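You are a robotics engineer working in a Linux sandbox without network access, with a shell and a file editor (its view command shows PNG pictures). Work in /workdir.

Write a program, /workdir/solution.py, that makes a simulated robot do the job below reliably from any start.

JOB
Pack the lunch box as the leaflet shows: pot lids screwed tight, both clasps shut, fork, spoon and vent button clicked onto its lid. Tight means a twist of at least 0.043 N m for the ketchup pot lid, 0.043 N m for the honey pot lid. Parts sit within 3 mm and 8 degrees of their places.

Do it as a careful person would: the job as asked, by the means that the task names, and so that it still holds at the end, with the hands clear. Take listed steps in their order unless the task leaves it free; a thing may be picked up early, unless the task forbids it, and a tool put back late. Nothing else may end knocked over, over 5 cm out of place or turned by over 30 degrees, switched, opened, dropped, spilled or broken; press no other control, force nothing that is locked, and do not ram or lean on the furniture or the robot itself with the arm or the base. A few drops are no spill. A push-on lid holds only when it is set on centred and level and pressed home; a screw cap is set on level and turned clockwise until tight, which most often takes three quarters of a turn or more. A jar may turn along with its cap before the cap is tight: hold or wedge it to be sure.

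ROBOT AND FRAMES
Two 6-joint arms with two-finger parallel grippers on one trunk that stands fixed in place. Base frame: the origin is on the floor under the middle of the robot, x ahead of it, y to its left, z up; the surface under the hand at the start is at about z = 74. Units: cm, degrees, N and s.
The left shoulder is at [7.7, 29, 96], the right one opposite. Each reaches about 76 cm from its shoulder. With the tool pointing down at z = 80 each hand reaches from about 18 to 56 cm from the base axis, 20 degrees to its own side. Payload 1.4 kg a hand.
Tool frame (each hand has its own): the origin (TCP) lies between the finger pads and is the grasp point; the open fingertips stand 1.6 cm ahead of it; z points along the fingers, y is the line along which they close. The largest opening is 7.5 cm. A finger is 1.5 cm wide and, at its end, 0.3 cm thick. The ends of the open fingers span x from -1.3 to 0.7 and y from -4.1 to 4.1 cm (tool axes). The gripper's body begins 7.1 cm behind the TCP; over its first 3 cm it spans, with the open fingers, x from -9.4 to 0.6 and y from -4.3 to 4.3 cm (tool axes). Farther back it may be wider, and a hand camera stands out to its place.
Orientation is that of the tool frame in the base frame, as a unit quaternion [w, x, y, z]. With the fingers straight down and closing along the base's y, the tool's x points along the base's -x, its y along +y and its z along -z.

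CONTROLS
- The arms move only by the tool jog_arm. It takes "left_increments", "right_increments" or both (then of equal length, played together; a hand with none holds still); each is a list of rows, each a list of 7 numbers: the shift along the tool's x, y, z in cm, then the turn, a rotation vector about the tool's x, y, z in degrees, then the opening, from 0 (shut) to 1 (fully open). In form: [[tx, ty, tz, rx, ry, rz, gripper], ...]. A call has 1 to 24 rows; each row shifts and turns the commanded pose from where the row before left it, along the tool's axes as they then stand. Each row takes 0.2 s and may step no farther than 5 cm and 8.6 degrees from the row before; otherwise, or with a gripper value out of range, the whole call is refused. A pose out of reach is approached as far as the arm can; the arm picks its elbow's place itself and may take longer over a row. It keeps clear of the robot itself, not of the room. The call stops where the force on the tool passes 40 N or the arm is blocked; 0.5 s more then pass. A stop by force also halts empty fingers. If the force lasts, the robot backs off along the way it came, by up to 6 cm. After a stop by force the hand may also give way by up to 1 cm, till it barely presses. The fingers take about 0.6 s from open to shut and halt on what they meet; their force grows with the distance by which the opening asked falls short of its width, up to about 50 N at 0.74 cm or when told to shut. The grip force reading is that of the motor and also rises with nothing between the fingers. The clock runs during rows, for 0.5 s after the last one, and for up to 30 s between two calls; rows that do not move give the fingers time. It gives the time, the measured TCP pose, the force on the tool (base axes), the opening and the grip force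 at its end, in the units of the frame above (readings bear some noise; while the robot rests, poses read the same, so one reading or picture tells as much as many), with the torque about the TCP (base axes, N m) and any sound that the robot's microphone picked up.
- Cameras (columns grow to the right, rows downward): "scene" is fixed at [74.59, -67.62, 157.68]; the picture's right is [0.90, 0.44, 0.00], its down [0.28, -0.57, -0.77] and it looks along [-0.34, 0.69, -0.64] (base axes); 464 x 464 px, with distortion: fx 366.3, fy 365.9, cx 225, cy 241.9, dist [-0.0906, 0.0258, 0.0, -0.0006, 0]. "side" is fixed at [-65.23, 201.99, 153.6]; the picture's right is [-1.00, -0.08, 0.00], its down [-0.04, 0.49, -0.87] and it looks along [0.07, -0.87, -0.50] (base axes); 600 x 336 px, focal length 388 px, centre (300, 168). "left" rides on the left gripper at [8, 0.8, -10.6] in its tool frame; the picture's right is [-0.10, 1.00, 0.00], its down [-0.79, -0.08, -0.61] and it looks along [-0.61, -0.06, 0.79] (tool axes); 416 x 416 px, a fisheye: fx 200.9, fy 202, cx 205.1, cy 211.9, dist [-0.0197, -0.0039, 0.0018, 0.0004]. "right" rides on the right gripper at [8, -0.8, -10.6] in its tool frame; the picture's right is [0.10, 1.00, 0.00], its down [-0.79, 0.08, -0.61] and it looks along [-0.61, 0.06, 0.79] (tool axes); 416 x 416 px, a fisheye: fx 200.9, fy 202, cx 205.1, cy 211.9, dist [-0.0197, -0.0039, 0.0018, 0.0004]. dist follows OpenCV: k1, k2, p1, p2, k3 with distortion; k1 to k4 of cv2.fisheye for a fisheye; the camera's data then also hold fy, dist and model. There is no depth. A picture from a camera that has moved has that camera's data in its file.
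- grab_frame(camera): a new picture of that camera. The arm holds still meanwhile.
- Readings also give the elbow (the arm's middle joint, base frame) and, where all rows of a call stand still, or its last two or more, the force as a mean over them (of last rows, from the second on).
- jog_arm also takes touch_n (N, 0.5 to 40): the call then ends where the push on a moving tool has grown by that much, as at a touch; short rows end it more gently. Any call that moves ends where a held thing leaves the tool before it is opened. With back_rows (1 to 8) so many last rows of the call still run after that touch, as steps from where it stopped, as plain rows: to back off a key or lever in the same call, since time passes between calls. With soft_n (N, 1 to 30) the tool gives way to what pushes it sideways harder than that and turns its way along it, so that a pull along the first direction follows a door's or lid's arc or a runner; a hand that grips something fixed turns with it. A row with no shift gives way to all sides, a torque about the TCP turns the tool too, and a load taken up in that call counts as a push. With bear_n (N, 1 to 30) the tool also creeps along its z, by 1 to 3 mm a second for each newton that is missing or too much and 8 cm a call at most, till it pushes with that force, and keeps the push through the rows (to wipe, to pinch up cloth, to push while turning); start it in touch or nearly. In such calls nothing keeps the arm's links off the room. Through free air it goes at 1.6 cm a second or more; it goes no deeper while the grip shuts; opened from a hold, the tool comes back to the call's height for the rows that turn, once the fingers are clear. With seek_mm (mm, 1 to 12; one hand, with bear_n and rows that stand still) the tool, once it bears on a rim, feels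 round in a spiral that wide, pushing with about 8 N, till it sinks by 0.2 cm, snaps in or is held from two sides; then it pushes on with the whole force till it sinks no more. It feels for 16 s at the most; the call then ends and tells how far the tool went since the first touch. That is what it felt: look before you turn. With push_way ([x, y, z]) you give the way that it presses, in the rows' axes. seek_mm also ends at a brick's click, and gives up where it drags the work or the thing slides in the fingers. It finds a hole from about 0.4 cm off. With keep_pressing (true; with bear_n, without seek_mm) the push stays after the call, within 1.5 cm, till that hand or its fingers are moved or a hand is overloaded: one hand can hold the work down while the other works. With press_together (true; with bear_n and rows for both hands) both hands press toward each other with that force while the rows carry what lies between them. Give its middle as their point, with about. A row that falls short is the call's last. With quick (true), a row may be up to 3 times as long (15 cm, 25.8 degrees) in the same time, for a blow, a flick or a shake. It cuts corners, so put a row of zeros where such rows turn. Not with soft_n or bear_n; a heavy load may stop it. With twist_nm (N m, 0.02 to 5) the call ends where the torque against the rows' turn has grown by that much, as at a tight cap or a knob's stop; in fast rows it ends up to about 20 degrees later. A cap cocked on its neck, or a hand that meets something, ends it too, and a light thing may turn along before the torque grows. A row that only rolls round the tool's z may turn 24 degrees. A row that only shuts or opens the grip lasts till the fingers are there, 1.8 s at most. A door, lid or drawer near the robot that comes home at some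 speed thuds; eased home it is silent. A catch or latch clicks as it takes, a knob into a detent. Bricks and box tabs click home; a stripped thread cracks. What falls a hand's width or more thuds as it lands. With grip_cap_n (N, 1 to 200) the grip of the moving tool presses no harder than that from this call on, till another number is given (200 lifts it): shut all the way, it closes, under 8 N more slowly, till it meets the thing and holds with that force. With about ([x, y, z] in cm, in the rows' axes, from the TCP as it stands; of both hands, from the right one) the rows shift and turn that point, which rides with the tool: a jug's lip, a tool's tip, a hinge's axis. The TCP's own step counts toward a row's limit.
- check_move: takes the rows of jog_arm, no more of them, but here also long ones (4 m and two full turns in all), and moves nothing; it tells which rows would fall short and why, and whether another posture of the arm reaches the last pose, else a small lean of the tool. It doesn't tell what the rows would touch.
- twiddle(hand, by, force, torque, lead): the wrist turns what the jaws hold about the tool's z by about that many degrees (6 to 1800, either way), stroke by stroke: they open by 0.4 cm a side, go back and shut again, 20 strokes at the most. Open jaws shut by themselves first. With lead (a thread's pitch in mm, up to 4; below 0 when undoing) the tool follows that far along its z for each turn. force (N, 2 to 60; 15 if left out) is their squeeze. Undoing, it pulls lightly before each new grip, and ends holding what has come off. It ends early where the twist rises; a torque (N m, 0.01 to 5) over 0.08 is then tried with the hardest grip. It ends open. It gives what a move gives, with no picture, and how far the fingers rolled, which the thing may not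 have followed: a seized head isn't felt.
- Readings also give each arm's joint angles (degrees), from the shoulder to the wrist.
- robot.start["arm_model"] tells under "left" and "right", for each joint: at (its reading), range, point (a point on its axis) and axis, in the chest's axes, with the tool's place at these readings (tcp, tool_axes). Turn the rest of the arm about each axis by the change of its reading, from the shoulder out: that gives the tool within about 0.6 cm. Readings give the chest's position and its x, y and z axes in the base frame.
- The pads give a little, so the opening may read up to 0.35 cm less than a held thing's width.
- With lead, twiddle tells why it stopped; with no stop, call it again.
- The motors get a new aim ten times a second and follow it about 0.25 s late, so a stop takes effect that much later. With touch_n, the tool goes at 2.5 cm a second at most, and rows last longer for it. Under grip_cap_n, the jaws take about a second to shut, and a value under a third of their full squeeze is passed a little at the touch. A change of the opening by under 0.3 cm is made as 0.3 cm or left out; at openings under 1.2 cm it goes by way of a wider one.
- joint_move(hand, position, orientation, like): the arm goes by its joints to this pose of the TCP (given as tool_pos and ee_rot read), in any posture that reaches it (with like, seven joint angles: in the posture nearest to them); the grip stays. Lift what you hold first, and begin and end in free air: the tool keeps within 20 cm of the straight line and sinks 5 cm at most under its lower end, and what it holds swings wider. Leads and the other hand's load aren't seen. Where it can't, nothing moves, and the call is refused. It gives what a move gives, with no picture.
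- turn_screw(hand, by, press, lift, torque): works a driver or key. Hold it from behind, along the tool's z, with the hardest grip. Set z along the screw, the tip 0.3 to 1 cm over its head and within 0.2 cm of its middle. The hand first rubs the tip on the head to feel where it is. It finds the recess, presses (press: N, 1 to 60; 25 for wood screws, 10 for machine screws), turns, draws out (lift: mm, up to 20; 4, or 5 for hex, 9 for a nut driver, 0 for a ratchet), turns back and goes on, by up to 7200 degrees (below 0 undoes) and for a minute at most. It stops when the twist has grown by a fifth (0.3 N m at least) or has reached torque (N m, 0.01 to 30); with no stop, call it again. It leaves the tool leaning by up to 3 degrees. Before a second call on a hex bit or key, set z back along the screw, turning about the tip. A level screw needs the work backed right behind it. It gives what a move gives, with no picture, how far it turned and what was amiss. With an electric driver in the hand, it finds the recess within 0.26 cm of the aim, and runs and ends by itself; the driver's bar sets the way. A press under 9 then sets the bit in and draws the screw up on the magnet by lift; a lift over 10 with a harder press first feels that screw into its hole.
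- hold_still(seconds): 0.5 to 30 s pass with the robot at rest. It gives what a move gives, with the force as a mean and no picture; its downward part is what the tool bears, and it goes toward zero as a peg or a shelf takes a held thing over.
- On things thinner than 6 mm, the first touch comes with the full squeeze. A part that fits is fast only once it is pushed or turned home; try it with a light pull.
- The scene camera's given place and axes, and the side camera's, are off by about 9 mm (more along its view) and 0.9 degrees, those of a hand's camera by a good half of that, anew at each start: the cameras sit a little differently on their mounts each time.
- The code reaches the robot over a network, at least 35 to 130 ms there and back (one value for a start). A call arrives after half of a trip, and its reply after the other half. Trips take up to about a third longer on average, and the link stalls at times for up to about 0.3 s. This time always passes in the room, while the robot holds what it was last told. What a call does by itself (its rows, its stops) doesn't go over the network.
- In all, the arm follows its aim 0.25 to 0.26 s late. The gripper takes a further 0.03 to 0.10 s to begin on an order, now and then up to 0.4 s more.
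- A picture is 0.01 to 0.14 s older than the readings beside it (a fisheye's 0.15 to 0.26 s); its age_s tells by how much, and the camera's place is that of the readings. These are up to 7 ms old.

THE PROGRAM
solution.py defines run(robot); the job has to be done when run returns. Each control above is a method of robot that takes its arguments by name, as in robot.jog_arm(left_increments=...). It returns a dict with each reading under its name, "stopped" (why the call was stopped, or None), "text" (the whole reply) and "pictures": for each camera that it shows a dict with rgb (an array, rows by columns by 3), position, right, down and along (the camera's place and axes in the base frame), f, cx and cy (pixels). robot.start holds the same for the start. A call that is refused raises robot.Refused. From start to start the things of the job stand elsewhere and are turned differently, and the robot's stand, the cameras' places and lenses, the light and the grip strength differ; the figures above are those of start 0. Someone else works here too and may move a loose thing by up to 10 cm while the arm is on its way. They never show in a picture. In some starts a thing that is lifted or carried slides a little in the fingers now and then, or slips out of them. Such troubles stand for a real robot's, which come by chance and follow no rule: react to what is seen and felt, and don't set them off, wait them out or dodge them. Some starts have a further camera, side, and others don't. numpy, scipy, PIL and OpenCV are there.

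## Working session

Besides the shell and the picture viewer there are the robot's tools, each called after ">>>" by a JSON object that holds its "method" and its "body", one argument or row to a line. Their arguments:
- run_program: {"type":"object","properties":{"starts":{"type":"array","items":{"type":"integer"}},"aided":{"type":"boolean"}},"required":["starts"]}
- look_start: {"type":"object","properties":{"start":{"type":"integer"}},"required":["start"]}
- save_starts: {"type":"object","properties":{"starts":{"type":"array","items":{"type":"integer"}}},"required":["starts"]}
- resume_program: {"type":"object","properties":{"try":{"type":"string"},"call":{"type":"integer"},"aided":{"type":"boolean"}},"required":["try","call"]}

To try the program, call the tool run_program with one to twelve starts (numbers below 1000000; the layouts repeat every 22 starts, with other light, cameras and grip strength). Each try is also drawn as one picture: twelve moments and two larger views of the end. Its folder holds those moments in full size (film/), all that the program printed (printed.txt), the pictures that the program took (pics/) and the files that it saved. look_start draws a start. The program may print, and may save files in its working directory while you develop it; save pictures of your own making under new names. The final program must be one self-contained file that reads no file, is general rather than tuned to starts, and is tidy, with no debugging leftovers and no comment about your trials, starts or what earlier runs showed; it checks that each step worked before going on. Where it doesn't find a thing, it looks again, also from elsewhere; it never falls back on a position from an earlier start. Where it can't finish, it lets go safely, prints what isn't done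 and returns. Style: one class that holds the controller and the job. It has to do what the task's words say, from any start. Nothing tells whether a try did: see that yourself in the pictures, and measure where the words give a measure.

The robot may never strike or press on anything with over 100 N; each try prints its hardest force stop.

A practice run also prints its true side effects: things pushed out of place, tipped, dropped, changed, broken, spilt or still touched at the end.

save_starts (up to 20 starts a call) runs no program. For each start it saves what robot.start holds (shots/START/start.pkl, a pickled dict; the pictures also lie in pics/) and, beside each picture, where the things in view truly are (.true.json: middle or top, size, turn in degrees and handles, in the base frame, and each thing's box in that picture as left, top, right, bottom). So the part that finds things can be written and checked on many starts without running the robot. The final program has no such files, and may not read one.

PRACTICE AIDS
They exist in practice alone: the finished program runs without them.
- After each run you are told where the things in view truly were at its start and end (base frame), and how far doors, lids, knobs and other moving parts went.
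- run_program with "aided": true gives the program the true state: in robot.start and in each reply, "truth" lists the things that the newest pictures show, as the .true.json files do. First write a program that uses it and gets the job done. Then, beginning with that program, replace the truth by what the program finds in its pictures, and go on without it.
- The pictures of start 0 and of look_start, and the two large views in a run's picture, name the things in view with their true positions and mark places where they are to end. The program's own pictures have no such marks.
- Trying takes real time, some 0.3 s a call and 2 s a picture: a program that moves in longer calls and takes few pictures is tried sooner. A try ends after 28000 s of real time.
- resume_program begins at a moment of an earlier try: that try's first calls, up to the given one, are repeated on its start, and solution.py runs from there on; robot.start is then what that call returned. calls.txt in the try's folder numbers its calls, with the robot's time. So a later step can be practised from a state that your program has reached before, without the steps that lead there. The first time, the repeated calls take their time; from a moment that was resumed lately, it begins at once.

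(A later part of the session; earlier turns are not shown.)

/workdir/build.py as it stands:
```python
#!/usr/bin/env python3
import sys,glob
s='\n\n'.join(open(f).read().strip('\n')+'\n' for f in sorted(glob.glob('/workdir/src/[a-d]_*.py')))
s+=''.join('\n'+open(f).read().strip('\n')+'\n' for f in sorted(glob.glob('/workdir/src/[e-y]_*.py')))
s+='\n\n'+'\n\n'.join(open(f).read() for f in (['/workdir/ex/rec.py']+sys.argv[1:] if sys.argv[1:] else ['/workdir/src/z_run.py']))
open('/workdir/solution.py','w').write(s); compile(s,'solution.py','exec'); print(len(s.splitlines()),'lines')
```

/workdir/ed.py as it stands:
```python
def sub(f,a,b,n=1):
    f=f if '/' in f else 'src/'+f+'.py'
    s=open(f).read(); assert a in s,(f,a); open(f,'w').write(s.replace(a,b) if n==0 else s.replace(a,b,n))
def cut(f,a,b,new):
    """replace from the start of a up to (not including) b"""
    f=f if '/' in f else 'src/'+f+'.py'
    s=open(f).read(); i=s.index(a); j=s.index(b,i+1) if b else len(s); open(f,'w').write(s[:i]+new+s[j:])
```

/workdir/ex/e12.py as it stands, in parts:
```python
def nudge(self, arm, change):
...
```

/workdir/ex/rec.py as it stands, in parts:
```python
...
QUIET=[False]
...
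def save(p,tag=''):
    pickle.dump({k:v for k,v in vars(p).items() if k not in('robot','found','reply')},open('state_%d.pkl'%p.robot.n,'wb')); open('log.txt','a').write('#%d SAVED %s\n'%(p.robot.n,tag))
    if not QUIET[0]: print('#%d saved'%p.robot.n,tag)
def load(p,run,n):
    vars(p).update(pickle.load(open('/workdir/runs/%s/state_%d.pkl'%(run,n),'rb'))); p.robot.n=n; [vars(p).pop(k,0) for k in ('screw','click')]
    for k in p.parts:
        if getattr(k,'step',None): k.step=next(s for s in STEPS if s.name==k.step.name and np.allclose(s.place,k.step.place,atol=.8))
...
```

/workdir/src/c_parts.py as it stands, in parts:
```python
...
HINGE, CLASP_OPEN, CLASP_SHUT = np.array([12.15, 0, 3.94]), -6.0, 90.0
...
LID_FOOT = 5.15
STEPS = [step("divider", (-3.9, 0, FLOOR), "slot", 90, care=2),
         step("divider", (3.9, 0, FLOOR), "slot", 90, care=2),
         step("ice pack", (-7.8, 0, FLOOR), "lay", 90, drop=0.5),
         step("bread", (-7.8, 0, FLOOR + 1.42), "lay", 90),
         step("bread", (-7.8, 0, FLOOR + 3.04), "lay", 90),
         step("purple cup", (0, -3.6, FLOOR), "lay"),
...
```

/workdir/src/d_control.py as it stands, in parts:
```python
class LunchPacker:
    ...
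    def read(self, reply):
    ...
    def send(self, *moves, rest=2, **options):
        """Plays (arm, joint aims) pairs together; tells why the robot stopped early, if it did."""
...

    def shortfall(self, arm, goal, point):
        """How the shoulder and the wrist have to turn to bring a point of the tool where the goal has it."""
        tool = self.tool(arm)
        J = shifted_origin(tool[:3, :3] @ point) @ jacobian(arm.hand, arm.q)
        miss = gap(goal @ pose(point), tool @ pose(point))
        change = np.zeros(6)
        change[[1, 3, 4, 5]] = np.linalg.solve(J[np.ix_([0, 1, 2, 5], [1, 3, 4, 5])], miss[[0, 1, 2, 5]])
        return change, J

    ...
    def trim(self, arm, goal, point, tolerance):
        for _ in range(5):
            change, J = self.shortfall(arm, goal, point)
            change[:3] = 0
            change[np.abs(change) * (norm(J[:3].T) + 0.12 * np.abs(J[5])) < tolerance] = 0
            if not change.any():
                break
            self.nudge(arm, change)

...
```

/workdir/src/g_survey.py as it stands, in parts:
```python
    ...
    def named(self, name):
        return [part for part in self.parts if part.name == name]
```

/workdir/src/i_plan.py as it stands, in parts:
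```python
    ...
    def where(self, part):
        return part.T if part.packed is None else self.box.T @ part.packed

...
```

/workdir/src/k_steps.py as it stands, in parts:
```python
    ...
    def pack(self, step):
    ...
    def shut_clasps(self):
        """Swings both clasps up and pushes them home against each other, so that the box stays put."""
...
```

```bash
cd /workdir && cat src/k_steps.py ex/rec.py ex/e11.py ex/e12.py ex/e9.py
```

```text
    # ------------------------------------------------------------ the steps of the job

    def bring_box(self):
        """Clears the way and slides the box to where both hands reach it well."""
        goal = self.workplace()
        self.note("GOAL", goal[:2, 3], heading(goal))
        if np.allclose(goal, self.box.T):
            return
        for part, spot in self.parking(goal):
            self.set_aside(part, spot)
        plan = self.pick(self.box, self.effort("box", goal, self.room("box", goal, self.things(self.box))))
        arm, end = plan.arm, goal @ inv(self.box.in_hand)
        self.go(arm, moved(self.tool(arm), 0.5 * Z), moved(end, 0.5 * Z), end, pace=1.0)
        self.release(arm, 1.5)
        self.box.T = pose((*self.box.T[:2, 3], MAT), heading(self.box.T) * Z)
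        self.rise(arm, MAT + 9)
        self.loosen_box(1.0, 4)
        self.seen_box(self.look(arm))
        self.note("box at", gap(self.box.T, goal))

    def fetch(self, step):
        """Takes up the part for a step, by way of a free place if no one hand can do it all."""
        part, spot, _ = self.choose(step)
        part.step, room = step, self.seat_room(step)
        if spot:
            self.set_aside(part, spot)
        plan = self.pick(part, self.seating(step, self.box.T, room))
        self.lift(plan.arm)
        plan.room = room[plan.grip, plan.put]
        plan.efforts = self.effort(step.name, self.box.T @ step.place, room)[plan.side, plan.grip]
        return plan

    def pack(self, step):
        plan = self.fetch(step)
        arm, part = plan.arm, plan.arm.held
        place = moved(step.place, step.drop * Z) @ holds(step.name).turns[plan.put]
        if step.on:
            place[:2, 3] = self.named(step.on)[0].packed[:2, 3]
        getattr(self, step.way)(arm, place, plan)
        self.note("put", self.astray(arm, place), arm.q[2], plan.room)
        self.release(arm, plan.room)
        part.packed = moved(place, -step.drop * Z)
        self.rise(arm, MAT + max(7, place[2, 3] + 5))
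        self.inspect(part, self.look(arm))
        self.note("END", step.name, gap(part.packed, moved(place, -step.drop * Z)), *true_local(self, step.name))

    def bring(self, arm, place):
        """Carries the held part to over its place; gives the tool pose that puts it there."""
        self.travel(arm, moved(self.box.T @ place @ inv(arm.held.in_hand), max(7 - place[2, 3], 2.8) * Z))
        return self.sighted(arm, place, 0.12)

    def aligned(self, arm, place, goal, height):
        """Lines the held part up over its place, at the height where it begins to enter; gives the goal anew."""
        self.poise(arm, moved(goal, height * Z), arm.held.in_hand[:3, 3], 0.06, 0.55)
        goal = self.sighted(arm, place, 0.03)
        self.trim(arm, moved(goal, height * Z), arm.held.in_hand[:3, 3], 0.035)
        self.note("aligned", self.astray(arm, place))
        return goal

    def lay(self, arm, place, plan):
        goal = moved(self.bring(arm, place), 0.12 * Z)
        if arm.held.step.on:  # the fingers go no deeper than planned and barely open, or they would wedge in the cup
            goal[2, 3], plan.room = (self.seen @ place @ holds(arm.held.name).grips[plan.grip])[2, 3] + 0.1, 0
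        foot = arm.held.in_hand[:3, 3]
        self.poise(arm, goal, foot, 0.08, by=[moved(goal, max(6 - place[2, 3], 1.5) * Z)])
        self.sink(arm, goal, foot)
        self.trim(arm, goal, foot, 0.06)

    def slot(self, arm, place, plan):
        goal = self.aligned(arm, place, self.bring(arm, place), 5.2)
        foot = arm.held.in_hand[:3, 3]
        self.sink(arm, moved(goal, 5.0 * Z), foot)
        self.trim(arm, moved(goal, 4.3 * Z), foot, 0.035)
        self.sink(arm, moved(goal, 4.0 * Z), foot)
        self.note("rib", self.astray(arm, place))
        self.go(arm, moved(goal, 3.2 * Z), pace=0.6, rest=0)
        self.note("in", self.astray(arm, place))
        self.go(arm, moved(goal, -0.1 * Z), pace=0.6)

    def seek(self, arm, goal, point):
        """Brings a point of the tool down to its goal; if it stays on a rim, feels round for the way in."""
        if self.sink(arm, moved(goal, -0.1 * Z), point, 3) > 0.42:
            self.note("SEEK", gap(self.tool(arm), goal))
            self.send((arm, [arm.q]), rest=0)
            self.send((arm, []), bear_n=8, seek_mm=4, push_way=list(map(float, -self.tool(arm)[2, :3])))
            self.note("SOUGHT", gap(self.tool(arm), goal), self.reply["text"][-300:])
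            arm.aim, arm.moves = arm.q.copy(), 0
        return (carry(self.tool(arm), point) - carry(goal, point))[2] < 0.35

    def seat(self, arm, place, plan):
        goal = self.bring(arm, place)
        self.go(arm, moved(goal, 5.5 * Z), pace=1.3, rest=0)
        goal, foot = self.aligned(arm, place, goal, 0.55), arm.held.in_hand[:3, 3]
        self.seek(arm, goal, foot)
        self.note("sunk", self.astray(arm, place))

    def screw(self, arm, place, plan):
        goal = self.aligned(arm, place, self.bring(arm, place), 0.8)
        lid, foot = arm.held, arm.held.in_hand[:3, 3]
        self.sink(arm, goal, foot)
        self.note("set on", self.astray(arm, place))
        free = np.roll(plan.efforts < plan.efforts[plan.put] + 3, -plan.put)
        behind, ahead = (TURN_STEP * int(np.cumprod(run[:6]).sum()) for run in (free[1:], free[:0:-1]))
        start, turned, centre = 0, 0, self.seen @ place
        while turned < 700:
            if turned:
                self.grip(arm, KINDS[lid.name].width + 0.6)
                centre = moved(self.seen @ place, -0.2 * min(turned / 300, 1) * Z)
                self.send((arm, self.led(arm, self.arc(arm, centre, -ahead, start))), rest=1)
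                self.note("back", self.astray(arm, place))
                self.grip(arm, 0, KINDS[lid.name].squeeze, rest=4)
            path = self.arc(arm, centre, start, -ahead)
            aims = self.led(arm, path[:1] * 2 + path)
            self.send((arm, [aim + self.strain(arm, aim, -min(7 + 8 * k, 15) * Z, foot) for k, aim in enumerate(aims)]))
            turned += start + ahead
            self.note("stroke", turned, self.astray(arm, place), arm.width, arm.force, np.array(self.reply[arm.hand + "_torque"]), (arm.aim - arm.q)[5])
            self.send((arm, np.linspace(arm.aim, aims[-1], 3)[1:]), rest=0)
            start = min(behind, 120 - ahead)

    def arc(self, arm, centre, start, end):
        """Joint angles that turn the held part about its upright axis."""
        path = [self.joints(arm, centre @ pose(turn=angle * Z) @ inv(arm.held.in_hand))
                for angle in np.linspace(start, end, int(abs(end - start) / 6.5) + 2)]
        if any(q is None for q in path):
            raise LookupError("a place is out of reach")
        return path

    def press_home(self, arm):
        """Pushes down harder and harder until something clicks; tells whether it did."""
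        q, clicks = arm.q.copy(), self.clicks
        for forces in ((5, 9, 9), (13, 17, 17), (21, 25, 25), (28, 30, 30)):
            stopped = self.push(arm, forces, TIP * Z, q)
            self.note("press", forces[-1], gap(self.tool(arm), true_tool(arm.hand, q, arm.way, self.errors(arm))), arm.force)
            if stopped or self.clicks > clicks:
                break
        if not stopped:
            self.push(arm, (forces[0] / 2, 0, 0), TIP * Z)
        return self.clicks > clicks

    def cover(self, arm, place, plan):
        """The lid hides the box under it, so the box is sighted with the lid held to one side."""
        aside = -11 * self.box.T[:3, 1] * np.sign(self.box.T[0, 1])
        self.travel(arm, moved(self.box.T @ place @ inv(arm.held.in_hand), aside + 2.6 * Z))
        goal, foot = self.sighted(arm, place, 0.12), arm.held.in_hand[:3, 3]
        self.poise(arm, moved(goal, 0.7 * Z), foot, 0.035, by=[moved(goal, 2.2 * Z)])
        self.note("aligned", self.astray(arm, place))
        self.sink(arm, goal, foot)
        self.note("sunk", self.astray(arm, place))
        self.press_home(arm)
        self.covered = True

    def click(self, arm, place, plan):
        goal = self.aligned(arm, place, self.bring(arm, place), 0.75)
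        self.sink(arm, goal, arm.held.in_hand[:3, 3])
        self.note("sunk", self.astray(arm, place))
        self.press_home(arm)

    # ------------------------------------------------------------ the clasps

    def clasp_end(self, arm):
        return int(np.sign(self.box.T[1, 0])) * SIDE[arm.hand]

    def at_clasp(self, arm, axes, radius, angle):
        """The tool pose with the shut fingers' tip at a radius and an angle about the hinge of the arm's clasp."""
        tip = carry(self.box.T @ clasp_frame(self.clasp_end(arm), angle), radius * X)
        return pose(tip - axes @ (TIP * Z), axes)

    def clasp_axes(self, arm):
        """The easiest way for the hand to lean so that its fingers point at the clasp from outside."""
        def awkward(yaw, roll, pitch):
            axes = rot((wrapped(heading(self.box.T) + 90, 180) + yaw) * Z) @ rot(-roll * SIDE[arm.hand] * X) \
                @ tool_axes(0, pitch)
            joints = [self.joints(arm, self.at_clasp(arm, axes, *at), 6) for at in ((4.5, -15), (2.4, 85), (7, 50))]
            if any(q is None for q in joints):
                return np.inf, axes
            return (max(65 - min(q[2] for q in joints), 0) / 15) ** 2 + (yaw / 20) ** 2 + (pitch / 20) ** 2 \
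                + ((roll - 58) / 12) ** 2, axes
        cost, axes = min((awkward(yaw, roll, pitch) for yaw in (-20, -10, 0, 10, 20) for roll in (46, 52, 58)
                          for pitch in (0, 10, 20, 30)), key=lambda way: way[0])
        if cost == np.inf:
            raise RuntimeError("a clasp is out of reach")
        return axes

    def swing(self, leans, places, pace):
        """Takes the fingertips of both hands through the same places about their clasps' hinges."""
        return self.send(*[self.route(arm, [self.at_clasp(arm, axes, *at) for at in places], pace)
                           for arm, axes in zip(self.arms, leans)], grip_cap_n=10)

    def shut_clasps(self):
        """Swings both clasps up and pushes them home against each other, so that the box stays put."""
        leans = [self.clasp_axes(arm) for arm in self.arms]
        for arm, axes in zip(self.arms, leans):
            arm.opening, arm.home = 0, False
            self.travel(arm, self.at_clasp(arm, axes, 7, 50))
            self.seen_box(self.look(arm))
        self.swing(leans, [(4.6, 0), (4.2, -18)], 1.5)
        for arm in self.arms:
            view = self.look(arm)
            self.seen_box(view)
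            self.note("under", gap(self.tool(arm), self.at_clasp(arm, leans[arm is self.arms[1]], 4.2, -18)), arm.q, view.support, view=view)
        self.swing(leans, [(2.5, -27)] + [(2.35, angle) for angle in range(-10, 80, 17)], 0.7)
        for arm in self.arms:
            self.note("up", gap(self.tool(arm), self.at_clasp(arm, leans[arm is self.arms[1]], 2.35, 75)), view=self.look(arm))
        clicks = self.clicks
        for force in (4, 8, 12, 16, 20, 24, 28, 31):
            moves = []
            for arm, axes in zip(self.arms, leans):
                q = self.joints(arm, self.at_clasp(arm, axes, 2.3, 81))
                inward = -self.clasp_end(arm) * self.box.T[:3, 0]
                moves.append((arm, [self.bearing(arm, q, force * (inward - 0.2 * Z), TIP * Z)]))
            stopped = self.send(*moves)
            for arm, axes in zip(self.arms, leans):
                self.note("shove", force, gap(self.tool(arm), self.at_clasp(arm, axes, 2.3, 81)), arm.force)
            if stopped or self.clicks >= clicks + 2:
                break
        self.send(*[(arm, np.linspace(arm.aim, arm.q, 4)[1:]) for arm in self.arms], rest=0)
        self.swing(leans, [(4.5, 50), (7, 50)], 1.5)
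        self.clasps = {1: CLASP_SHUT, -1: CLASP_SHUT}
        self.loosen_box(0.6, 3)
        for arm in self.arms:
            view = self.look(arm)
            self.seen_box(view)
            self.note("shut", view.support, view=view)
import pickle,os,time,traceback
np.set_printoptions(precision=2,suppress=True,linewidth=200)
class Rec:
    """records calls for offline use"""
    def __init__(s,robot): s._r=robot; s.start=robot.start; s.Refused=robot.Refused; s.n=0; s.f=open('calls.pkl','wb'); s.truth=robot.start.get('truth'); pickle.dump(('start',{},robot.start),s.f)
    def __getattr__(s,name):
        def call(**k):
            t=time.time(); r=getattr(s._r,name)(**k); s.n+=1; r['wall']=(t,time.time()-t)
            if r.get('truth'): s.truth=r['truth']
            snd=[l for l in r.get('text','').split('\n') if 'sound' in l.lower() or 'click' in l.lower() or 'thud' in l.lower() or 'out of reach' in l]
            if snd or r.get('stopped'): open('log.txt','a').write('#%d !! %s %s\n'%(s.n,snd,(r.get('stopped') or '')[:110]))
            pickle.dump((name,k,{a:b for a,b in r.items() if a!='pictures'}),s.f); s.f.flush(); return r
        return call
QUIET=[False]
def _fmt(a):
    if isinstance(a,np.ndarray): return '['+' '.join('%.2f'%x if abs(x)<10 else '%.1f'%x for x in a.ravel()).replace(' 0.',' .').replace('-0.','-.')+']'
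    return '%.2f'%a if isinstance(a,(float,np.floating)) else str(a)
def note(self,*a,view=None,part=None):
    line='#%d '%self.robot.n+' '.join(map(_fmt,a))
    open('log.txt','a').write(line+'\n')
    if not QUIET[0]: print(line)
    if view is not None:
        pic=dict(view.picture); pic['rgb']=cv2.imencode('.png',pic['rgb'])[1]
        with open('views.pkl','ab') as f: pickle.dump(dict(n=self.robot.n,line=line,pic=pic,T=view.T,tool=view.tool,width=view.width,gains=view.arm.gains,part=part,things=self.things() if self.mat is not None else None,held=view.held),f)
LunchPacker.note=note
def save(p,tag=''):
    pickle.dump({k:v for k,v in vars(p).items() if k not in('robot','found','reply')},open('state_%d.pkl'%p.robot.n,'wb')); open('log.txt','a').write('#%d SAVED %s\n'%(p.robot.n,tag))
    if not QUIET[0]: print('#%d saved'%p.robot.n,tag)
def load(p,run,n):
    vars(p).update(pickle.load(open('/workdir/runs/%s/state_%d.pkl'%(run,n),'rb'))); p.robot.n=n; [vars(p).pop(k,0) for k in ('screw','click')]
    for k in p.parts:
        if getattr(k,'step',None): k.step=next(s for s in STEPS if s.name==k.step.name and np.allclose(s.place,k.step.place,atol=.8))
def true_local(p,name):
    """pose of a thing in the box frame, by the truth"""
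    name={'purple cup':'purple','pink cup':'pink','box lid':'box lid'}.get(name,name); tr=p.robot.truth or []; b=[t for t in tr if t['name']=='lunch box']
    if not b: return 'no truth'
    B=pose(np.subtract(b[0]['centre'],(0,0,2.8)),b[0]['yaw']*Z)
    return [np.r_[carry(inv(B),t['centre'])[:2],t['foot_top_z'][0]-B[2,3],wrapped(t['yaw']-b[0]['yaw']),t['tilt']] for t in tr if name in t['name'] and ('lid' in name or 'lid' not in t['name']) and norm(carry(inv(B),t['centre'])[:2])<13]
def guarded(f):
    def run(robot):
        robot=Rec(robot); p=LunchPacker(robot); t=time.time()
        try: f(p)
        except Exception as e:
            tb=traceback.extract_tb(e.__traceback__); open('log.txt','a').write('#%d EXC %r %s\n'%(robot.n,e,' < '.join('%s:%d'%(x.name,x.lineno) for x in tb[::-1][:6]))); print('EXC',repr(e)[:100])
        open('log.txt','a').write('wall %.0f cpu %.0f\n'%(time.time()-t,time.process_time()))
    return run
@guarded
def run(p):
    QUIET[0]=True; load(p,'032_start3',324); p.read(p.robot.start)
    for st in STEPS[11:14]:
        p.pack(st); save(p,st.name)
    p.shut_clasps(); save(p,'clasps')
    for st in STEPS[14:]:
        p.pack(st); save(p,st.name)
def nudge(self, arm, change):
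    start, way = arm.q.copy(), np.sign(change); V=self.V
    lead=arm.aim-arm.q
    if V==0:
        self.send((arm, [np.where(change == 0, arm.aim, arm.q + change + way * np.maximum(lead*way,.8*arm.play))]), rest=1); return
    first={1:.5,2:.7,3:.7}[V]
    ahead=np.maximum(lead*way,first*arm.play)
    step=way*np.maximum(np.abs(change)*(.85 if V<3 else 1),.1)
    self.send((arm, [arm.q+np.where(change==0,np.clip(lead,-.4*arm.play,.4*arm.play),step+way*ahead)]), rest=1 if V<3 else 0)
    went = np.sign(arm.q - start) * (np.abs(arm.q - start) > 0.15)
    arm.aim = arm.aim + 0.4 * np.abs(went) * (arm.q + went * arm.play - arm.aim)
def trim(self, arm, goal, point, tolerance):
    for _ in range(10):
        change, J = self.shortfall(arm, goal, point)
        change[:3] = 0
        change[np.abs(change) * (norm(J[:3].T) + 0.12 * np.abs(J[5])) < tolerance] = 0
        if not change.any() and _: break
        self.nudge(arm, change)
LunchPacker.nudge=nudge; LunchPacker.trim=trim
@guarded
def run(p):
    QUIET[0]=True; load(p,'023_start3',248); p.read(p.robot.start); rng=np.random.default_rng(1); R={v:[] for v in range(4)}
    for k in range(64):
        arm=p.arms[k<32]; p.use(arm); p.V=k%4
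        pt=np.array([rng.uniform(34,48),rng.uniform(-2,15)*SIDE[arm.hand],85.]); goal=p.within_reach(arm,pose(pt,p.over(arm,pt,rng.uniform(-50,50),rng.uniform(0,18))),58)
        p.glide(arm,moved(goal,3*Z)); n=p.robot.n; pt=2*Z
        p.poise(arm,goal,pt,.04,.55); c,J=p.shortfall(arm,goal,pt); c[1]=0; e0=(J@c)[[0,1,5]]; n1=p.robot.n
        p.sink(arm,goal,pt); e=gap(p.tool(arm)@pose(pt),goal@pose(pt)); p.grip(arm,3+k%2); e2=gap(p.tool(arm)@pose(pt),goal@pose(pt))
        R[p.V].append([n1-n,norm(e0[:2]),norm(e[:2]),e[2],e[5],norm(e2[:2]),e2[2]]); 
    for v in R: r=np.array(R[v]); p.note(v,'rms',np.sqrt((r**2).mean(0)),'max',np.abs(r).max(0))
def run(robot):
    robot=Rec(robot); p=LunchPacker(robot); QUIET[0]=True; t=time.time()
    p.screw=p.click=None
    p.survey(); save(p,'survey'); p.bring_box(); save(p,'box')
    for st in STEPS[:11]:
        p.pack(st); save(p,st.name)
    print(time.time()-t)
```

```bash
cd /workdir && cat src/b_vision.py
```

```text
# ---------------------------------------------------------------- solids


def solid(points, colour=None, alike=None):
    """A convex solid: its planes, and its edges with the faces at their sides.

    Solids that are `alike` in colour do not show against each other.
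    """
    points = np.asarray(points, float)
    hull = ConvexHull(points)
    faces = np.repeat(np.arange(len(hull.simplices)), 3)
    others = hull.neighbors.ravel()
    ends = np.stack([np.roll(hull.simplices, k, 1).ravel() for k in (1, 2)], 1)
    bent = np.sum(hull.equations[faces, :3] * hull.equations[others, :3], 1) < 1 - 1e-7
    keep = bent & (faces < others)
    middle = (points.min(0) + points.max(0)) / 2
    return Record(points=points[hull.vertices], ends=points[ends[keep]], colour=colour, alike=alike or colour,
                  sides=hull.equations[np.stack([faces[keep], others[keep]], 1)],
                  planes=np.unique(hull.equations.round(4), axis=0),
                  middle=middle, radius=norm(points - middle).max())


def slab(size, at=(0, 0, 0), corner=0.0, edge=0.0):
    """Points of a block about `at`, with rounded upright corners and rounded rims."""
    half, out = np.array(size) / 2, []
    corner = max(corner, edge)
    for a in np.radians([0, 45, 90] if edge else [0]):
        inset, z = edge * (1 - np.cos(a)), half[2] - edge * (1 - np.sin(a))
        for b in np.radians(np.linspace(0, 90, 5 if corner > 0.3 else 3) if corner else [0]):
            p = half[:2] - corner + (corner - inset) * np.array([np.cos(b), np.sin(b)])
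            out += [(i * p[0], j * p[1], k * z) for i in (-1, 1) for j in (-1, 1) for k in (-1, 1)]
    return np.array(out) + at


def lathe(profile, at=(0, 0, 0), stretch=1.0, count=32):
    """Points of a round body from (radius, height) pairs; stretch makes it oval along x."""
    a = np.arange(count) * 2 * np.pi / count
    grow = 2 / (1 + np.cos(np.pi / count))
    return np.concatenate([np.c_[r * grow * stretch * np.cos(a), r * grow * np.sin(a), z + 0 * a]
                           for r, z in profile]) + at


def entry(body, T, origin, directions):
    """How far along each ray the solid at pose T begins; infinite where it is missed."""
    start = T[:3, :3].T @ (origin - T[:3, 3])
    rays = directions @ T[:3, :3]
    out = np.full(len(rays), np.inf)
    to_middle = body.middle - start
    along = rays @ to_middle
    near = (to_middle @ to_middle - along ** 2 < body.radius ** 2) & (along > -body.radius)
    if near.any():
        slope = rays[near] @ body.planes[:, :3].T
        t = -(body.planes[:, :3] @ start + body.planes[:, 3]) / np.where(slope == 0, 1e-12, slope)
        first = np.where(slope < 0, t, -np.inf).max(1)
        last = np.where(slope >= 0, t, np.inf).min(1)
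        out[near] = np.where((first < last) & (last > 0), first, np.inf)
    return out


# ---------------------------------------------------------------- pictures

# Hue, its leeway, and the saturations between which a pixel begins to count.
COLOURS = {"teal": (183, 17, 0.16, 0.36), "green": (122, 32, 0.12, 0.28),
           "blue": (217, 14, 0.18, 0.36), "purple": (268, 24, 0.16, 0.32),
           "pink": (341, 15, 0.2, 0.38), "red": (4, 12, 0.28, 0.5),
           "orange": (21, 9, 0.38, 0.55), "amber": (41, 14, 0.42, 0.62),
           "yellow": (47, 17, 0.26, 0.44), "cream": (50, 13, 0.18, 0.32)}
BLOOM = 0.4


def make_view(picture, T, gains=(1, 1, 1)):
    """A fisheye picture, taken from camera pose T, with what the fitting needs of it."""
    rgb = picture["rgb"].astype(np.float32) * np.float32(gains)
    rows, columns = np.indices(rgb.shape[:2])
    centre = np.array([picture["cx"], picture["cy"]], float)
    return Record(T=T, f=np.array([picture["f"], picture["fy"]], float), centre=centre,
                  dist=np.array(picture["dist"], float), picture=picture, tints={}, blockers=[],
                  hsv=cv2.cvtColor(cv2.GaussianBlur(rgb, (0, 0), 0.7) / 255, cv2.COLOR_RGB2HSV),
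                  mix=cv2.cvtColor(rgb, cv2.COLOR_RGB2YCrCb) * np.float32([0.3, 1, 1]),
                  valid=np.hypot(columns - centre[0], rows - centre[1]) < 1.07 * picture["f"])


def channels(view):
    return cv2.split(cv2.cvtColor(view.hsv, cv2.COLOR_HSV2RGB) * 255)


def stretch(view, angle):
    k, a2 = view.dist, angle ** 2
    return 1 + a2 * (k[0] + a2 * (k[1] + a2 * (k[2] + a2 * k[3])))


def project(view, points):
    local = (points - view.T[:3, 3]) @ view.T[:3, :3]
    off = np.maximum(norm(local[..., :2]), 1e-9)
    angle = np.arctan2(off, local[..., 2])
    return local[..., :2] * (angle * stretch(view, angle) / off)[..., None] * view.f + view.centre


def sight(view, pixels):
    """Unit directions, in base axes, that the pixels look along."""
    flat = (np.asarray(pixels, float) - view.centre) / view.f
    angle = bent = np.maximum(norm(flat), 1e-9)
    for _ in range(4):
        angle = bent / stretch(view, angle)
    local = np.concatenate([flat * (np.sin(angle) / bent)[..., None], np.cos(angle)[..., None]], -1)
    return local @ view.T[:3, :3].T


def at_height(view, pixels, z):
    way = sight(view, pixels)
    return view.T[:3, 3] + way * ((z - view.T[2, 3]) / np.minimum(way[..., 2], -1e-3))[..., None]


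def sample(image, pixels):
    grid = np.ascontiguousarray(pixels, np.float32).reshape(len(pixels), -1, 2)
    out = cv2.remap(image, grid, None, cv2.INTER_LINEAR, borderMode=cv2.BORDER_REPLICATE)
    return out.reshape(pixels.shape[:-1] + image.shape[2:])


def in_picture(view, pixels):
    size = np.array(view.valid.shape[::-1])
    index = np.clip(np.rint(pixels), 0, size - 1).astype(int)
    return view.valid[index[..., 1], index[..., 0]] & ((pixels > 2) & (pixels < size - 3)).all(-1)


def ramp(x, low, high):
    return np.clip((x - low) / (high - low), 0, 1)


def tint(view, colour):
    """How well each pixel has this colour, from 0 to 1."""
    if colour not in view.tints:
        hue, saturation, value = cv2.split(view.hsv)
        if colour == "dark":
            match = (1 - ramp(value, 0.2, 0.5)) * (1 - ramp(saturation * value, 0.08, 0.2))
        elif colour == "white":
            around = cv2.medianBlur(np.uint8(np.clip(value[::4, ::4], 0, 1) * 255), 25) / np.float32(255)
            around = cv2.resize(around, value.shape[::-1])
            match = ramp(value / (around + 0.02), 1.0, 1.3) * (1 - ramp(saturation, 0.22, 0.36))
        else:
            middle, leeway, low, high = COLOURS[colour]
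            match = (1 - ramp(np.abs(wrapped(hue - middle)), 0.8 * leeway, 1.5 * leeway)) \
                * ramp(saturation, low, high) * ramp(saturation * value, 0.03, 0.07)
            if colour in ("yellow", "cream"):  # pale tops burn out
                match = np.minimum(match + ramp(value, 0.88, 0.96) * ramp(tint(view, "white"), 0.15, 0.5), 1)
        view.tints[colour] = np.uint8(match * 255)
    return view.tints[colour] / np.float32(255)


# ---------------------------------------------------------------- maps of the table

MAP_CORNER, MAP_CELL, MAP_SHAPE = np.array([14.0, -66.0]), 0.25, (272, 512)


def cell_places(cells):
    return MAP_CORNER + MAP_CELL * np.asarray(cells, float)


def unhidden(view):
    """1 where a pixel shows the room, 0 where it shows a known thing in the way."""
    pixels = np.indices(np.array(view.valid.shape) // 4)[::-1].reshape(2, -1).T * 4 + 1.5
    rays = sight(view, pixels)
    hit = np.min([entry(body, T, view.T[:3, 3], rays) for body, T in view.blockers], 0) < np.inf
    hit = cv2.dilate(np.uint8(hit.reshape(len(view.valid) // 4, -1)), np.ones((3, 3)))
    return np.float32(view.valid & (cv2.resize(hit, view.valid.shape[::-1]) == 0))


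def mapper(views, z):
    """Gives a function that averages one image of each view over the level plane at z."""
    plane = np.dstack([cell_places(np.indices(MAP_SHAPE).transpose(1, 2, 0)), np.full(MAP_SHAPE, z)])
    layers = []
    for view in views:
        pixels, ray = np.float32(project(view, plane)), plane - view.T[:3, 3]
        layers.append((pixels, np.float32(sample(unhidden(view), pixels) * in_picture(view, pixels)
                                          * (ray[..., 2] / norm(ray) ** 2 * 30) ** 2)))
    total = sum(weight for _, weight in layers) + 0.01
    return lambda image: sum(sample(image(view), pixels) * weight for view, (pixels, weight) in zip(views, layers)) / total


def largest_patch(mask):
    """Middle, heading, length and breadth of the rectangle around a map's largest patch."""
    count, labels, stats, _ = cv2.connectedComponentsWithStats(np.uint8(mask))
    if count < 2:
        return None
    cells = np.argwhere(labels == 1 + np.argmax(stats[1:, cv2.CC_STAT_AREA]))
    middle, size, angle = cv2.minAreaRect(np.float32(cell_places(cells)))
    return np.array(middle), angle + 90 * (size[1] > size[0]), max(size), min(size)


# ---------------------------------------------------------------- fitting outlines


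def outline(view, bodies, T, spacing=2.5, margin=2.0):
    """Points on the bodies' outline that nothing hides, with their pixels and outward normals.

    A body without a colour gives no outline and only hides the others.
    """
    eye = view.T[:3, 3]
    local_eye = T[:3, :3].T @ (eye - T[:3, 3])
    points, outward, owner = [], [], []
    for index, body in enumerate(bodies):
        facing = body.sides[..., :3] @ local_eye + body.sides[..., 3] > 0
        shown = facing[:, 0] != facing[:, 1]
        if not body.colour or not shown.any():
            continue
        ends = body.ends[shown]
        a, b = unit(ends[:, 0] - local_eye), unit(ends[:, 1] - local_eye)
        normal = unit(np.cross(a, b))
        normal *= np.sign(np.sum(normal * body.sides[shown, :, :3].sum(1), 1))[:, None]
        length = np.r_[0, np.cumsum(norm(a - b))] * view.f[0]
        steps = np.arange(spacing / 2, length[-1], spacing)
        edge = np.searchsorted(length, steps) - 1
        part = (steps - length[edge]) / (length[edge + 1] - length[edge])
        points.append(ends[edge, 0] + part[:, None] * (ends[edge, 1] - ends[edge, 0]))
        outward.append(normal[edge])
        owner.append(np.full(len(edge), index))
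    if not points:
        return None
    points, owner = carry(T, np.concatenate(points)), np.concatenate(owner)
    outward = np.concatenate(outward) @ T[:3, :3].T
    pixels, distance = project(view, points), norm(points - eye)
    along = project(view, points + 0.01 * np.cross(outward, unit(points - eye))) - pixels
    normals = unit(along[:, ::-1] * (1, -1))
    normals *= np.sign(np.sum(normals * (project(view, points + 0.01 * outward) - pixels), 1))[:, None]
    keep = in_picture(view, pixels + 3 * normals) & in_picture(view, pixels - 3 * normals)
    if keep.sum() < 3:
        return None
    points, pixels, normals, distance, owner = (v[keep] for v in (points, pixels, normals, distance, owner))
    outer, inner = sight(view, pixels + margin * normals), sight(view, pixels - margin * normals)
    colours = np.array([body.colour or "" for body in bodies])[owner]
    alike = np.array([body.alike or "" for body in bodies])[owner]
    keep = np.ones(len(points), bool)
    for index, body in enumerate(bodies if len(bodies) > 1 else ()):
        reach = entry(body, T, eye, outer)
        hides = (reach < distance - 0.6) | ((alike == body.alike) & (reach < np.inf))
        keep &= ~(hides & (owner != index))
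    for body, place in view.blockers:
        reach = entry(body, place, eye, np.r_[outer, inner]).reshape(2, -1)
        keep &= (reach.min(0) > distance - 0.1) & ((alike != body.alike) | (reach[0] == np.inf))
    if keep.sum() < 3:
        return None
    return Record(points=points[keep], pixels=pixels[keep], normals=normals[keep], colours=colours[keep])


def find_edges(view, line, reach):
    """Where, along each normal, the picture shows the outline, and how clearly."""
    fine = reach <= 3
    step = 0.5 if fine else 1.0
    offsets = np.arange(-reach - 3, reach + 3.01, step)
    grid = line.pixels[:, None] + offsets[:, None] * line.normals[:, None]
    match = np.zeros(grid.shape[:2], np.float32)
    for colour in set(line.colours):
        match[line.colours == colour] = sample(tint(view, colour), grid[line.colours == colour])
    pad = int(3 / step)
    total = np.cumsum(np.pad(match, ((0, 0), (1, 0))), 1)
    index = np.arange(pad, len(offsets) - pad)
    drop = (total[:, index] - total[:, index - pad] - total[:, index + pad + 1] + total[:, index + 1]) / pad
    mix = sample(view.mix, grid)
    change = mix[:, index - 1] + mix[:, index - 2] - mix[:, index + 1] - mix[:, index + 2]
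    score = norm(change)
    score[line.colours == "dark"] = -2 * change[line.colours == "dark", :, 0]
    white = line.colours == "white"  # lighter or darker than what is around it, as the light falls
    score[white] = np.hypot(120 * change[white, :, 0] / (mix[white][:, index, 0] + 8), norm(change[white, :, 1:]))
    drop[white] = np.maximum(drop[white], 0.3 if fine else score[white] / 80)
    score = np.maximum(score if fine else drop, 0) * in_picture(view, grid[:, index])
    best = np.argmax(score * (1 - 0.4 * (offsets[index] / reach) ** 2), 1).clip(1, len(index) - 2)
    rows = np.arange(len(best))
    for _ in range(2):
        best = (best + np.argmax([score[rows, best + k] for k in (-1, 0, 1)], 0) - 1).clip(1, len(index) - 2)
    before, peak, after = (score[rows, best + k] for k in (-1, 0, 1))
    shift = np.clip(0.5 * (before - after) / np.minimum(before - 2 * peak + after, -1e-6), -1, 1)
    weight = ramp(peak, 4, 16) * ramp(drop[rows, best], -0.05, 0.3) if fine else ramp(peak, 0.1, 0.6)
    return offsets[index][best] + shift * step, weight * (peak >= np.maximum(before, after))


def slopes(view, line, T):
    """How far the outline moves outward, in pixels, with each way of nudging pose T."""
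    by_shift = np.stack([np.sum((project(view, line.points + 0.01 * axis) - line.pixels) * line.normals, 1)
                         for axis in (X, Y, Z)], 1) / 0.01
    return np.c_[by_shift, np.radians(np.cross(line.points - T[:3, 3], by_shift))]


def fit(sights, T, spread, reaches=(10, 6, 3, 2, 2), prior=None, bloom=0.01):
    """Moves bodies from pose T until their outline lies on the pictures' edges.

    sights are pairs of a view and the bodies; spread is how far the pose may be from the prior
    (six numbers, or a covariance), and bloom how many pixels too large or small the whole may look.
    The result tells the pose and how much of the outline was met.
    """
    prior = T if prior is None else prior
    belief = np.linalg.inv(spread) if np.ndim(spread) == 2 else np.diag(1 / np.square(spread))
    out = Record(T=T, cov=np.linalg.inv(belief), support=0.0, count=0, miss=np.inf)
    belief = block_diag(belief, 1 / bloom ** 2)
    for reach in reaches:
        lines = [(view, outline(view, bodies, out.T, 2.5 if reach <= 3 else 4.0)) for view, bodies in sights]
        terms = [(slopes(view, line, out.T), *find_edges(view, line, reach)) for view, line in lines if line]
        if not terms:
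            return out
        slope, error, weight = map(np.concatenate, zip(*terms))
        slope, step, off = np.c_[slope, np.ones(len(slope))], np.zeros(7), np.r_[gap(out.T, prior), 0]
        noise = 0.7 if reach <= 3 else 0.4 * reach
        for width in (1.0 * reach, 0.5 * reach, 0.3 * reach, 0.25 * reach):
            trust = weight / (1 + ((error - slope @ step) / max(width, 0.8)) ** 2) ** 2 / noise ** 2
            normal = slope.T @ (slope * trust[:, None]) + belief
            step = np.linalg.solve(normal, slope.T @ (trust * error) - belief @ off)
        left = np.abs(error - slope @ step)
        met = weight * (left < 1.2)
        out = Record(T=nudged(out.T, step[:6]), cov=np.linalg.inv(normal)[:6, :6], support=met.mean(),
                     count=met.sum(), miss=np.sqrt(met @ left ** 2 / max(met.sum(), 1e-6)))
    return out


def rating(found):
    return found.support * (1.2 - 0.6 * min(found.miss, 1))
```

```bash
cd /workdir && python3 - <<'E'
from ed import *
cut('d_control','    def nudge(','    def shortfall(','''    def nudge(self, arm, change):
        """Turns joints by small angles, taking up their friction; the others are eased so that they stay put."""
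        start, way, lead = arm.q.copy(), np.sign(change), arm.aim - arm.q
        ahead = np.maximum(0.85 * np.abs(change), 0.1) + np.maximum(lead * way, 0.5 * arm.play)
        self.send((arm, [arm.q + np.where(way, way * ahead, np.clip(lead, -0.4 * arm.play, 0.4 * arm.play))]), rest=1)
        went = np.sign(arm.q - start) * (np.abs(arm.q - start) > 0.15)  # such joints stand just behind their aims
        arm.aim = arm.aim + 0.4 * np.abs(went) * (arm.q + went * arm.play - arm.aim)

''')
sub('d_control','''        for _ in range(5):
            change, J = self.shortfall(arm, goal, point)
            change[:3] = 0''','''        for count in range(10):
            change, J = self.shortfall(arm, goal, point)
            change[:3] = 0''')
sub('d_control','''            if not change.any():
                break''','''            if count and not change.any():
                break''')
E
cat > ex/e13.py <<'E'
@guarded
def run(p):
    QUIET[0]=True; load(p,'032_start3',449); p.read(p.robot.start)
    p.covered=True; p.clasps={1:CLASP_OPEN,-1:CLASP_OPEN}; p.clicks=0
    lid=p.named('box lid')[0]; lid.packed[2,3]=LID_FOOT
    p.shut_clasps(); save(p,'clasps')
    for st in STEPS[14:]:
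        p.pack(st); save(p,st.name)
E
./build.py ex/e13.py; tail -20 runs/032_start3/log.txt; cat vv.py t_c.py
```

```text
1912 lines
#428 SAVED ketchup pot lid
#428 PLAN box lid left 1.71 14.00 1.50
#431 locate box lid [-.11 -.08 .03 -.14 .03 -.29] 3.23 0.98 0.23
#433 down [0.15 .05 .07 .30 -.41 .05]
#434 picked [0.05 .05 .07 .30 -.14 .05] 1.37 40.60
#437 measure box lid [0.02 -.02 .00 .30 .05 -.13] 0.85 0.32
#440 aligned [-.03 .01 .72 -.78 -.37 .09]
#442 sunk [0.02 .07 .04 -.76 -.18 -.14]
#443 press 9 [-.13 .09 -.29 .35 .23 -.13] [-5.60 6.50 7.30]
#444 press 17 [-.20 .09 -.41 .44 .40 -.20] [-.30 -.40 16.7]
#445 press 25 [-.45 .27 -.73 .92 .87 -.29] [2.40 -2.70 23.6]
#446 !! [] stopped in row 3 (left hand): the arm was blocked; the commanded pose is now the measured one
#446 press 31 [-.13 -.05 -.16 .26 .11 -.26] [1.40 -1.50 4.90]
#446 put [-.03 .04 -.12 -.80 .08 -.26] 58.01 1.50
#449 inspect box lid [0.00 -.00 .02 .00 -.04 -.01] 0.90 0.26
#449 END box lid [0.00 -.00 .02 .00 -.04 -.01] [-.00 .00 5.20 .00 .00]
#449 SAVED box lid
#456 nobox 0.50
#456 EXC LookupError('the box is not where it was') seen_box:1524 < shut_clasps:1829 < run:1909 < run:1897
wall 455 cpu 9
"""vv.py RUN n.. : views noted at these call numbers, with the models drawn"""
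from dev2 import *
run=sys.argv[1]; want=[int(a) for a in sys.argv[2:] if a.isdigit()]; Z_=[float(a[1:]) for a in sys.argv[2:] if a[0]=='z']; f=open(f'runs/{run}/views.pkl','rb'); ims=[]
while True:
    try: d=pickle.load(f)
    except EOFError: break
    if d['n'] not in want: continue
    d['pic']['rgb']=cv2.imdecode(d['pic']['rgb'],1); v=make_view(d['pic'],d['T'],d['gains']); v.blockers=[(b,d['tool']) for b in gripper(round(d['width'],1))]
    it=[(KINDS[d['part'][0]].bodies,d['part'][1])] if d['part'] else []
    if Z_: im=zoom(v,carry(d['part'][1],.5*Z),Z_[0],items=it if 'raw' not in sys.argv else [],n=400)
    else: im=cv2.resize(draw(v,it+[([BOX_SHELL],d['things'][0][1])],2),(500,500),interpolation=cv2.INTER_AREA)
    ims.append(label(im,d['line'][:28]))
sheet(ims,min(len(ims),4 if Z_ else 3))
from dev2 import *
run=sys.argv[1]; C=loadcalls(run); off=int(sys.argv[2]); h=sys.argv[3]
for rng in sys.argv[4:]:
  a,b=map(int,rng.split('-'))
  for n in range(a,b+1):
    name,k,r=C[n-off]
    if name=='grab_frame': continue
    rows=np.array(k.get(h+'_increments',[[0]*7])); print(n,name[:3],len(rows),'sum',rows[:,:3].sum(0),'pos',np.array(r[h+'_tool_pos']),'q',np.delete(r[h+'_joint angles'],2),'F',np.array(r[h+'_wrist_force']),'w',r[h+'_width'],r[h+'_grasp_force'],(r['stopped'] or '')[:0])
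```

>>> {"method": "resume_program", "body": {
  "try": "032_start3",
  "call": 449,
  "aided": true
}}

```text
start 3: the program ran to its end; ended at 929 s after 115 calls; force stops 0; side effects: none; picture: runs/035_start3/film.png
truly, at the start (base frame, cm): lunch box middle [48.5, -9.0, 77.6], turned -90.0 degrees; divider middle [49.0, -29.3, 77.5], turned -90.0 degrees; divider middle [49.0, -33.7, 77.5], turned -90.0 degrees; ice pack middle [55.9, -47.4, 75.2], turned 128.0 degrees; egg bread finger middle [35.4, -47.2, 75.3], turned -95.0 degrees; egg bread finger middle [34.4, -40.9, 75.6], turned -95.0 degrees; pink snack cup middle [24.9, -16.5, 76.1], turned -144.0 degrees; purple snack cup middle [29.3, -31.8, 76.1], turned -139.0 degrees; cherry tomato middle [36.7, -27.5, 76.2], turned -90.0 degrees; round cheese middle [22.5, -2.5, 75.5], turned -86.0 degrees; ketchup pot middle [26.6, -24.2, 76.5], turned 91.0 degrees; honey pot middle [25.7, 8.2, 76.5], turned 161.0 degrees; lunch box lid middle [45.6, 29.4, 76.1], turned -76.0 degrees; ketchup pot lid middle [54.2, 11.2, 75.4], turned -70.0 degrees; honey pot lid middle [24.4, 19.1, 75.4], turned -51.0 degrees; lunch fork middle [36.3, -1.0, 75.3], turned -90.0 degrees
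truly, at the end (base frame, cm): lunch box middle [40.1, -6.9, 77.6], turned -68.0 degrees; divider middle [41.6, -10.4, 77.4], turned -68.0 degrees; divider middle [38.6, -3.2, 77.4], turned -68.0 degrees; lunch box lid middle [40.1, -7.0, 81.4], turned -67.0 degrees; ketchup pot lid middle [46.3, -12.7, 78.3], turned 74.0 degrees; honey pot lid middle [39.7, -15.4, 78.3], turned 49.0 degrees; lunch fork middle [44.2, -5.3, 81.6], turned -67.0 degrees; lunch spoon middle [36.0, -8.6, 81.7], turned -68.0 degrees; vent button middle [37.0, 0.4, 81.7], turned -47.0 degrees; left lunch box clasp middle [35.5, 4.3, 80.3], turned to -0.0 degrees (shut 0.0, open 100.0); lunch box board middle [40.5, -9.0, 74.4], turned -90.0 degrees; right lunch box clasp middle [44.7, -18.1, 80.3], turned to -0.0 degrees (shut 0.0, open 100.0); divider stand middle [49.0, -30.9, 75.7], turned -90.0 degrees; lunch box leaflet middle [74.3, -1.2, 87.3], turned -96.0 degrees; egg carrier middle [47.5, 52.5, 77.0], turned -90.0 degrees
truly, parts that move: right lunch box clasp turns from 0 (shut) to 100 (open) degrees: 100 at the start, -0 to 100 on the way, -0 at the end; left lunch box clasp turns from 0 (shut) to 100 (open) degrees: 100 at the start, -0 to 100 on the way, -0 at the end
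```

```bash
cd /workdir && cat runs/035_start3/log.txt
```

```text
#456 under [-.53 -.21 -.24 -.06 1.39 -.36] [14.9 36.0 149.2 -48.8 47.4 55.7] 0.58
#457 under [-.06 -.01 -.19 -.38 .51 -.24] [-8.25 65.1 69.7 61.6 33.4 -24.5] 0.52
#459 up [-.59 -.02 -.20 .23 1.57 -.63]
#460 up [-.15 -.43 -.85 -.68 .59 -.17]
#461 shove 4 [-.56 .08 -.28 .57 1.59 -.14] [-4.55 5.22 .78]
#461 shove 4 [-.27 -.51 -1.24 -.65 .34 -.35] [6.25 -6.34 -1.57]
#462 !! ['heard: click'] 
#462 shove 8 [-.34 -.07 -.13 .45 1.11 .01] [-3.55 7.05 .25]
#462 shove 8 [-.33 -.41 -1.25 -.55 .58 -.31] [1.16 -7.37 .56]
#463 shove 12 [-.28 -.10 -.14 .43 .95 -.01] [-6.82 10.9 2.14]
#463 shove 12 [-.36 -.30 -1.22 -.57 .65 .04] [0.76 -9.09 .94]
#464 !! ['heard: click'] 
#464 shove 16 [-.05 -.06 -.30 .95 .72 .49] [-7.96 13.8 1.68]
#464 shove 16 [-.44 -.12 -1.21 -.48 .92 .19] [4.38 -13.9 1.22]
#467 shut 0.63
#468 shut 0.61
#468 SAVED clasps
#468 PLAN vent button left 0.33 0.00 1.50
#471 locate vent button [-.09 -.16 .03 -.05 .01 -.19] 0.01 0.86 0.34
#475 down [0.02 .02 .11 -.36 .15 .15]
#476 picked [-.03 .04 .14 -.29 .23 .18] 1.94 27.80
#479 measure vent button [0.02 -.01 -.01 -.81 .38 .08] 0.87 0.46
#484 measure vent button [0.03 -.00 .01 .47 .03 -.11] 0.96 0.45
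#494 aligned [0.01 .01 .97 -1.16 -.90 -.06]
#496 sunk [-.01 -.03 .52 -1.40 -.56 -.04]
#497 press 9 [-.01 -.03 -.58 .02 .29 .01] [2.40 -2.30 9.90]
#498 press 17 [-.06 -.04 -.75 .01 .50 .03] [-2.70 3.30 16.7]
#499 press 25 [-.12 -.06 -1.02 .04 .65 .01] [0.90 -1.30 24.5]
#500 press 30 [-.24 .00 -1.34 .29 .86 .02] [-.80 .70 26.6]
#501 put [0.04 -.10 -.35 -1.82 -.36 -.05] 68.01 0.78
#504 inspect vent button [-.02 -.01 .00 -.03 .08 1.35] 0.95 0.45
#504 END vent button [-.02 -.01 .00 -.03 .08 1.35] [-8.08 .03 6.20 21.0 .00]
#504 SAVED vent button
#504 PLAN spoon right 0.31 0.00 1.50
#507 locate spoon [-.05 .14 -.17 .10 -.26 .15] 0.06 1.00 0.18
#511 down [-.11 -.08 .07 -.11 .41 .18]
#512 picked [-.08 -.20 .09 -.30 .51 .19] 1.22 28.60
#515 measure spoon [0.03 -.01 -.10 1.35 .78 .24] 0.94 0.28
#522 measure spoon [0.00 -.00 -.01 .93 .27 .20] 1.00 0.29
#523 aligned [0.05 -.07 .57 1.18 -.45 -.14]
#525 sunk [0.04 -.05 .52 1.17 -.46 -.10]
#526 press 9 [-.09 .06 -.19 .26 .21 .01] [2.20 2.30 12.3]
#527 press 17 [-.19 .12 -.28 .33 .43 .08] [-.10 .30 19.8]
#528 press 25 [-.25 .06 -.42 .39 .80 .15] [-1.10 -1.00 25.3]
#529 press 30 [-.46 -.12 -.89 -.18 1.45 .07] [1.00 .50 29.7]
#530 put [0.14 -.14 .37 .69 -.26 -.21] 94.41 1.50
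#533 inspect spoon [0.01 -.04 .03 -.06 -.04 .29] 0.96 0.32
#533 END spoon [0.01 -.04 .03 -.06 -.04 .29] [0.17 -4.38 6.20 .00 4.00]
#533 SAVED spoon
#533 PLAN fork right 0.64 0.00 1.23
#535 locate fork [-.18 -.14 -.05 .06 .41 .02] 0.28 0.96 0.31
#539 down [0.04 .03 .10 -.15 .65 -.22]
#540 picked [0.05 .04 .10 -.18 .68 -.23] 1.22 27.00
#543 measure fork [-.04 .00 .05 -.85 -.15 .33] 0.91 0.31
#546 measure fork [-.00 .00 -.02 .29 .88 .38] 0.99 0.35
#554 aligned [-.02 .15 1.23 .53 -.13 -.05]
#556 sunk [0.10 -.11 .16 -.75 -.56 -.01]
#557 press 9 [-.08 .10 -.20 .29 .32 .00] [0.70 1.50 10.4]
#558 press 17 [-.14 .10 -.34 .31 .50 .00] [1.30 1.90 19.7]
#559 press 25 [-.30 -.02 -.68 .13 .87 .09] [-2.00 .00 25.4]
#560 press 30 [-.42 -.09 -1.16 -.25 1.44 .09] [-1.70 .70 28.8]
#561 put [0.05 -.11 -.06 -.91 -.39 .05] 64.19 1.50
#564 inspect fork [0.07 -.01 .07 -.06 -.17 .13] 0.93 0.29
#564 END fork [0.07 -.01 .07 -.06 -.17 .13] [0.05 4.40 6.20 1.00 .00]
#564 SAVED fork
wall 172 cpu 5
```

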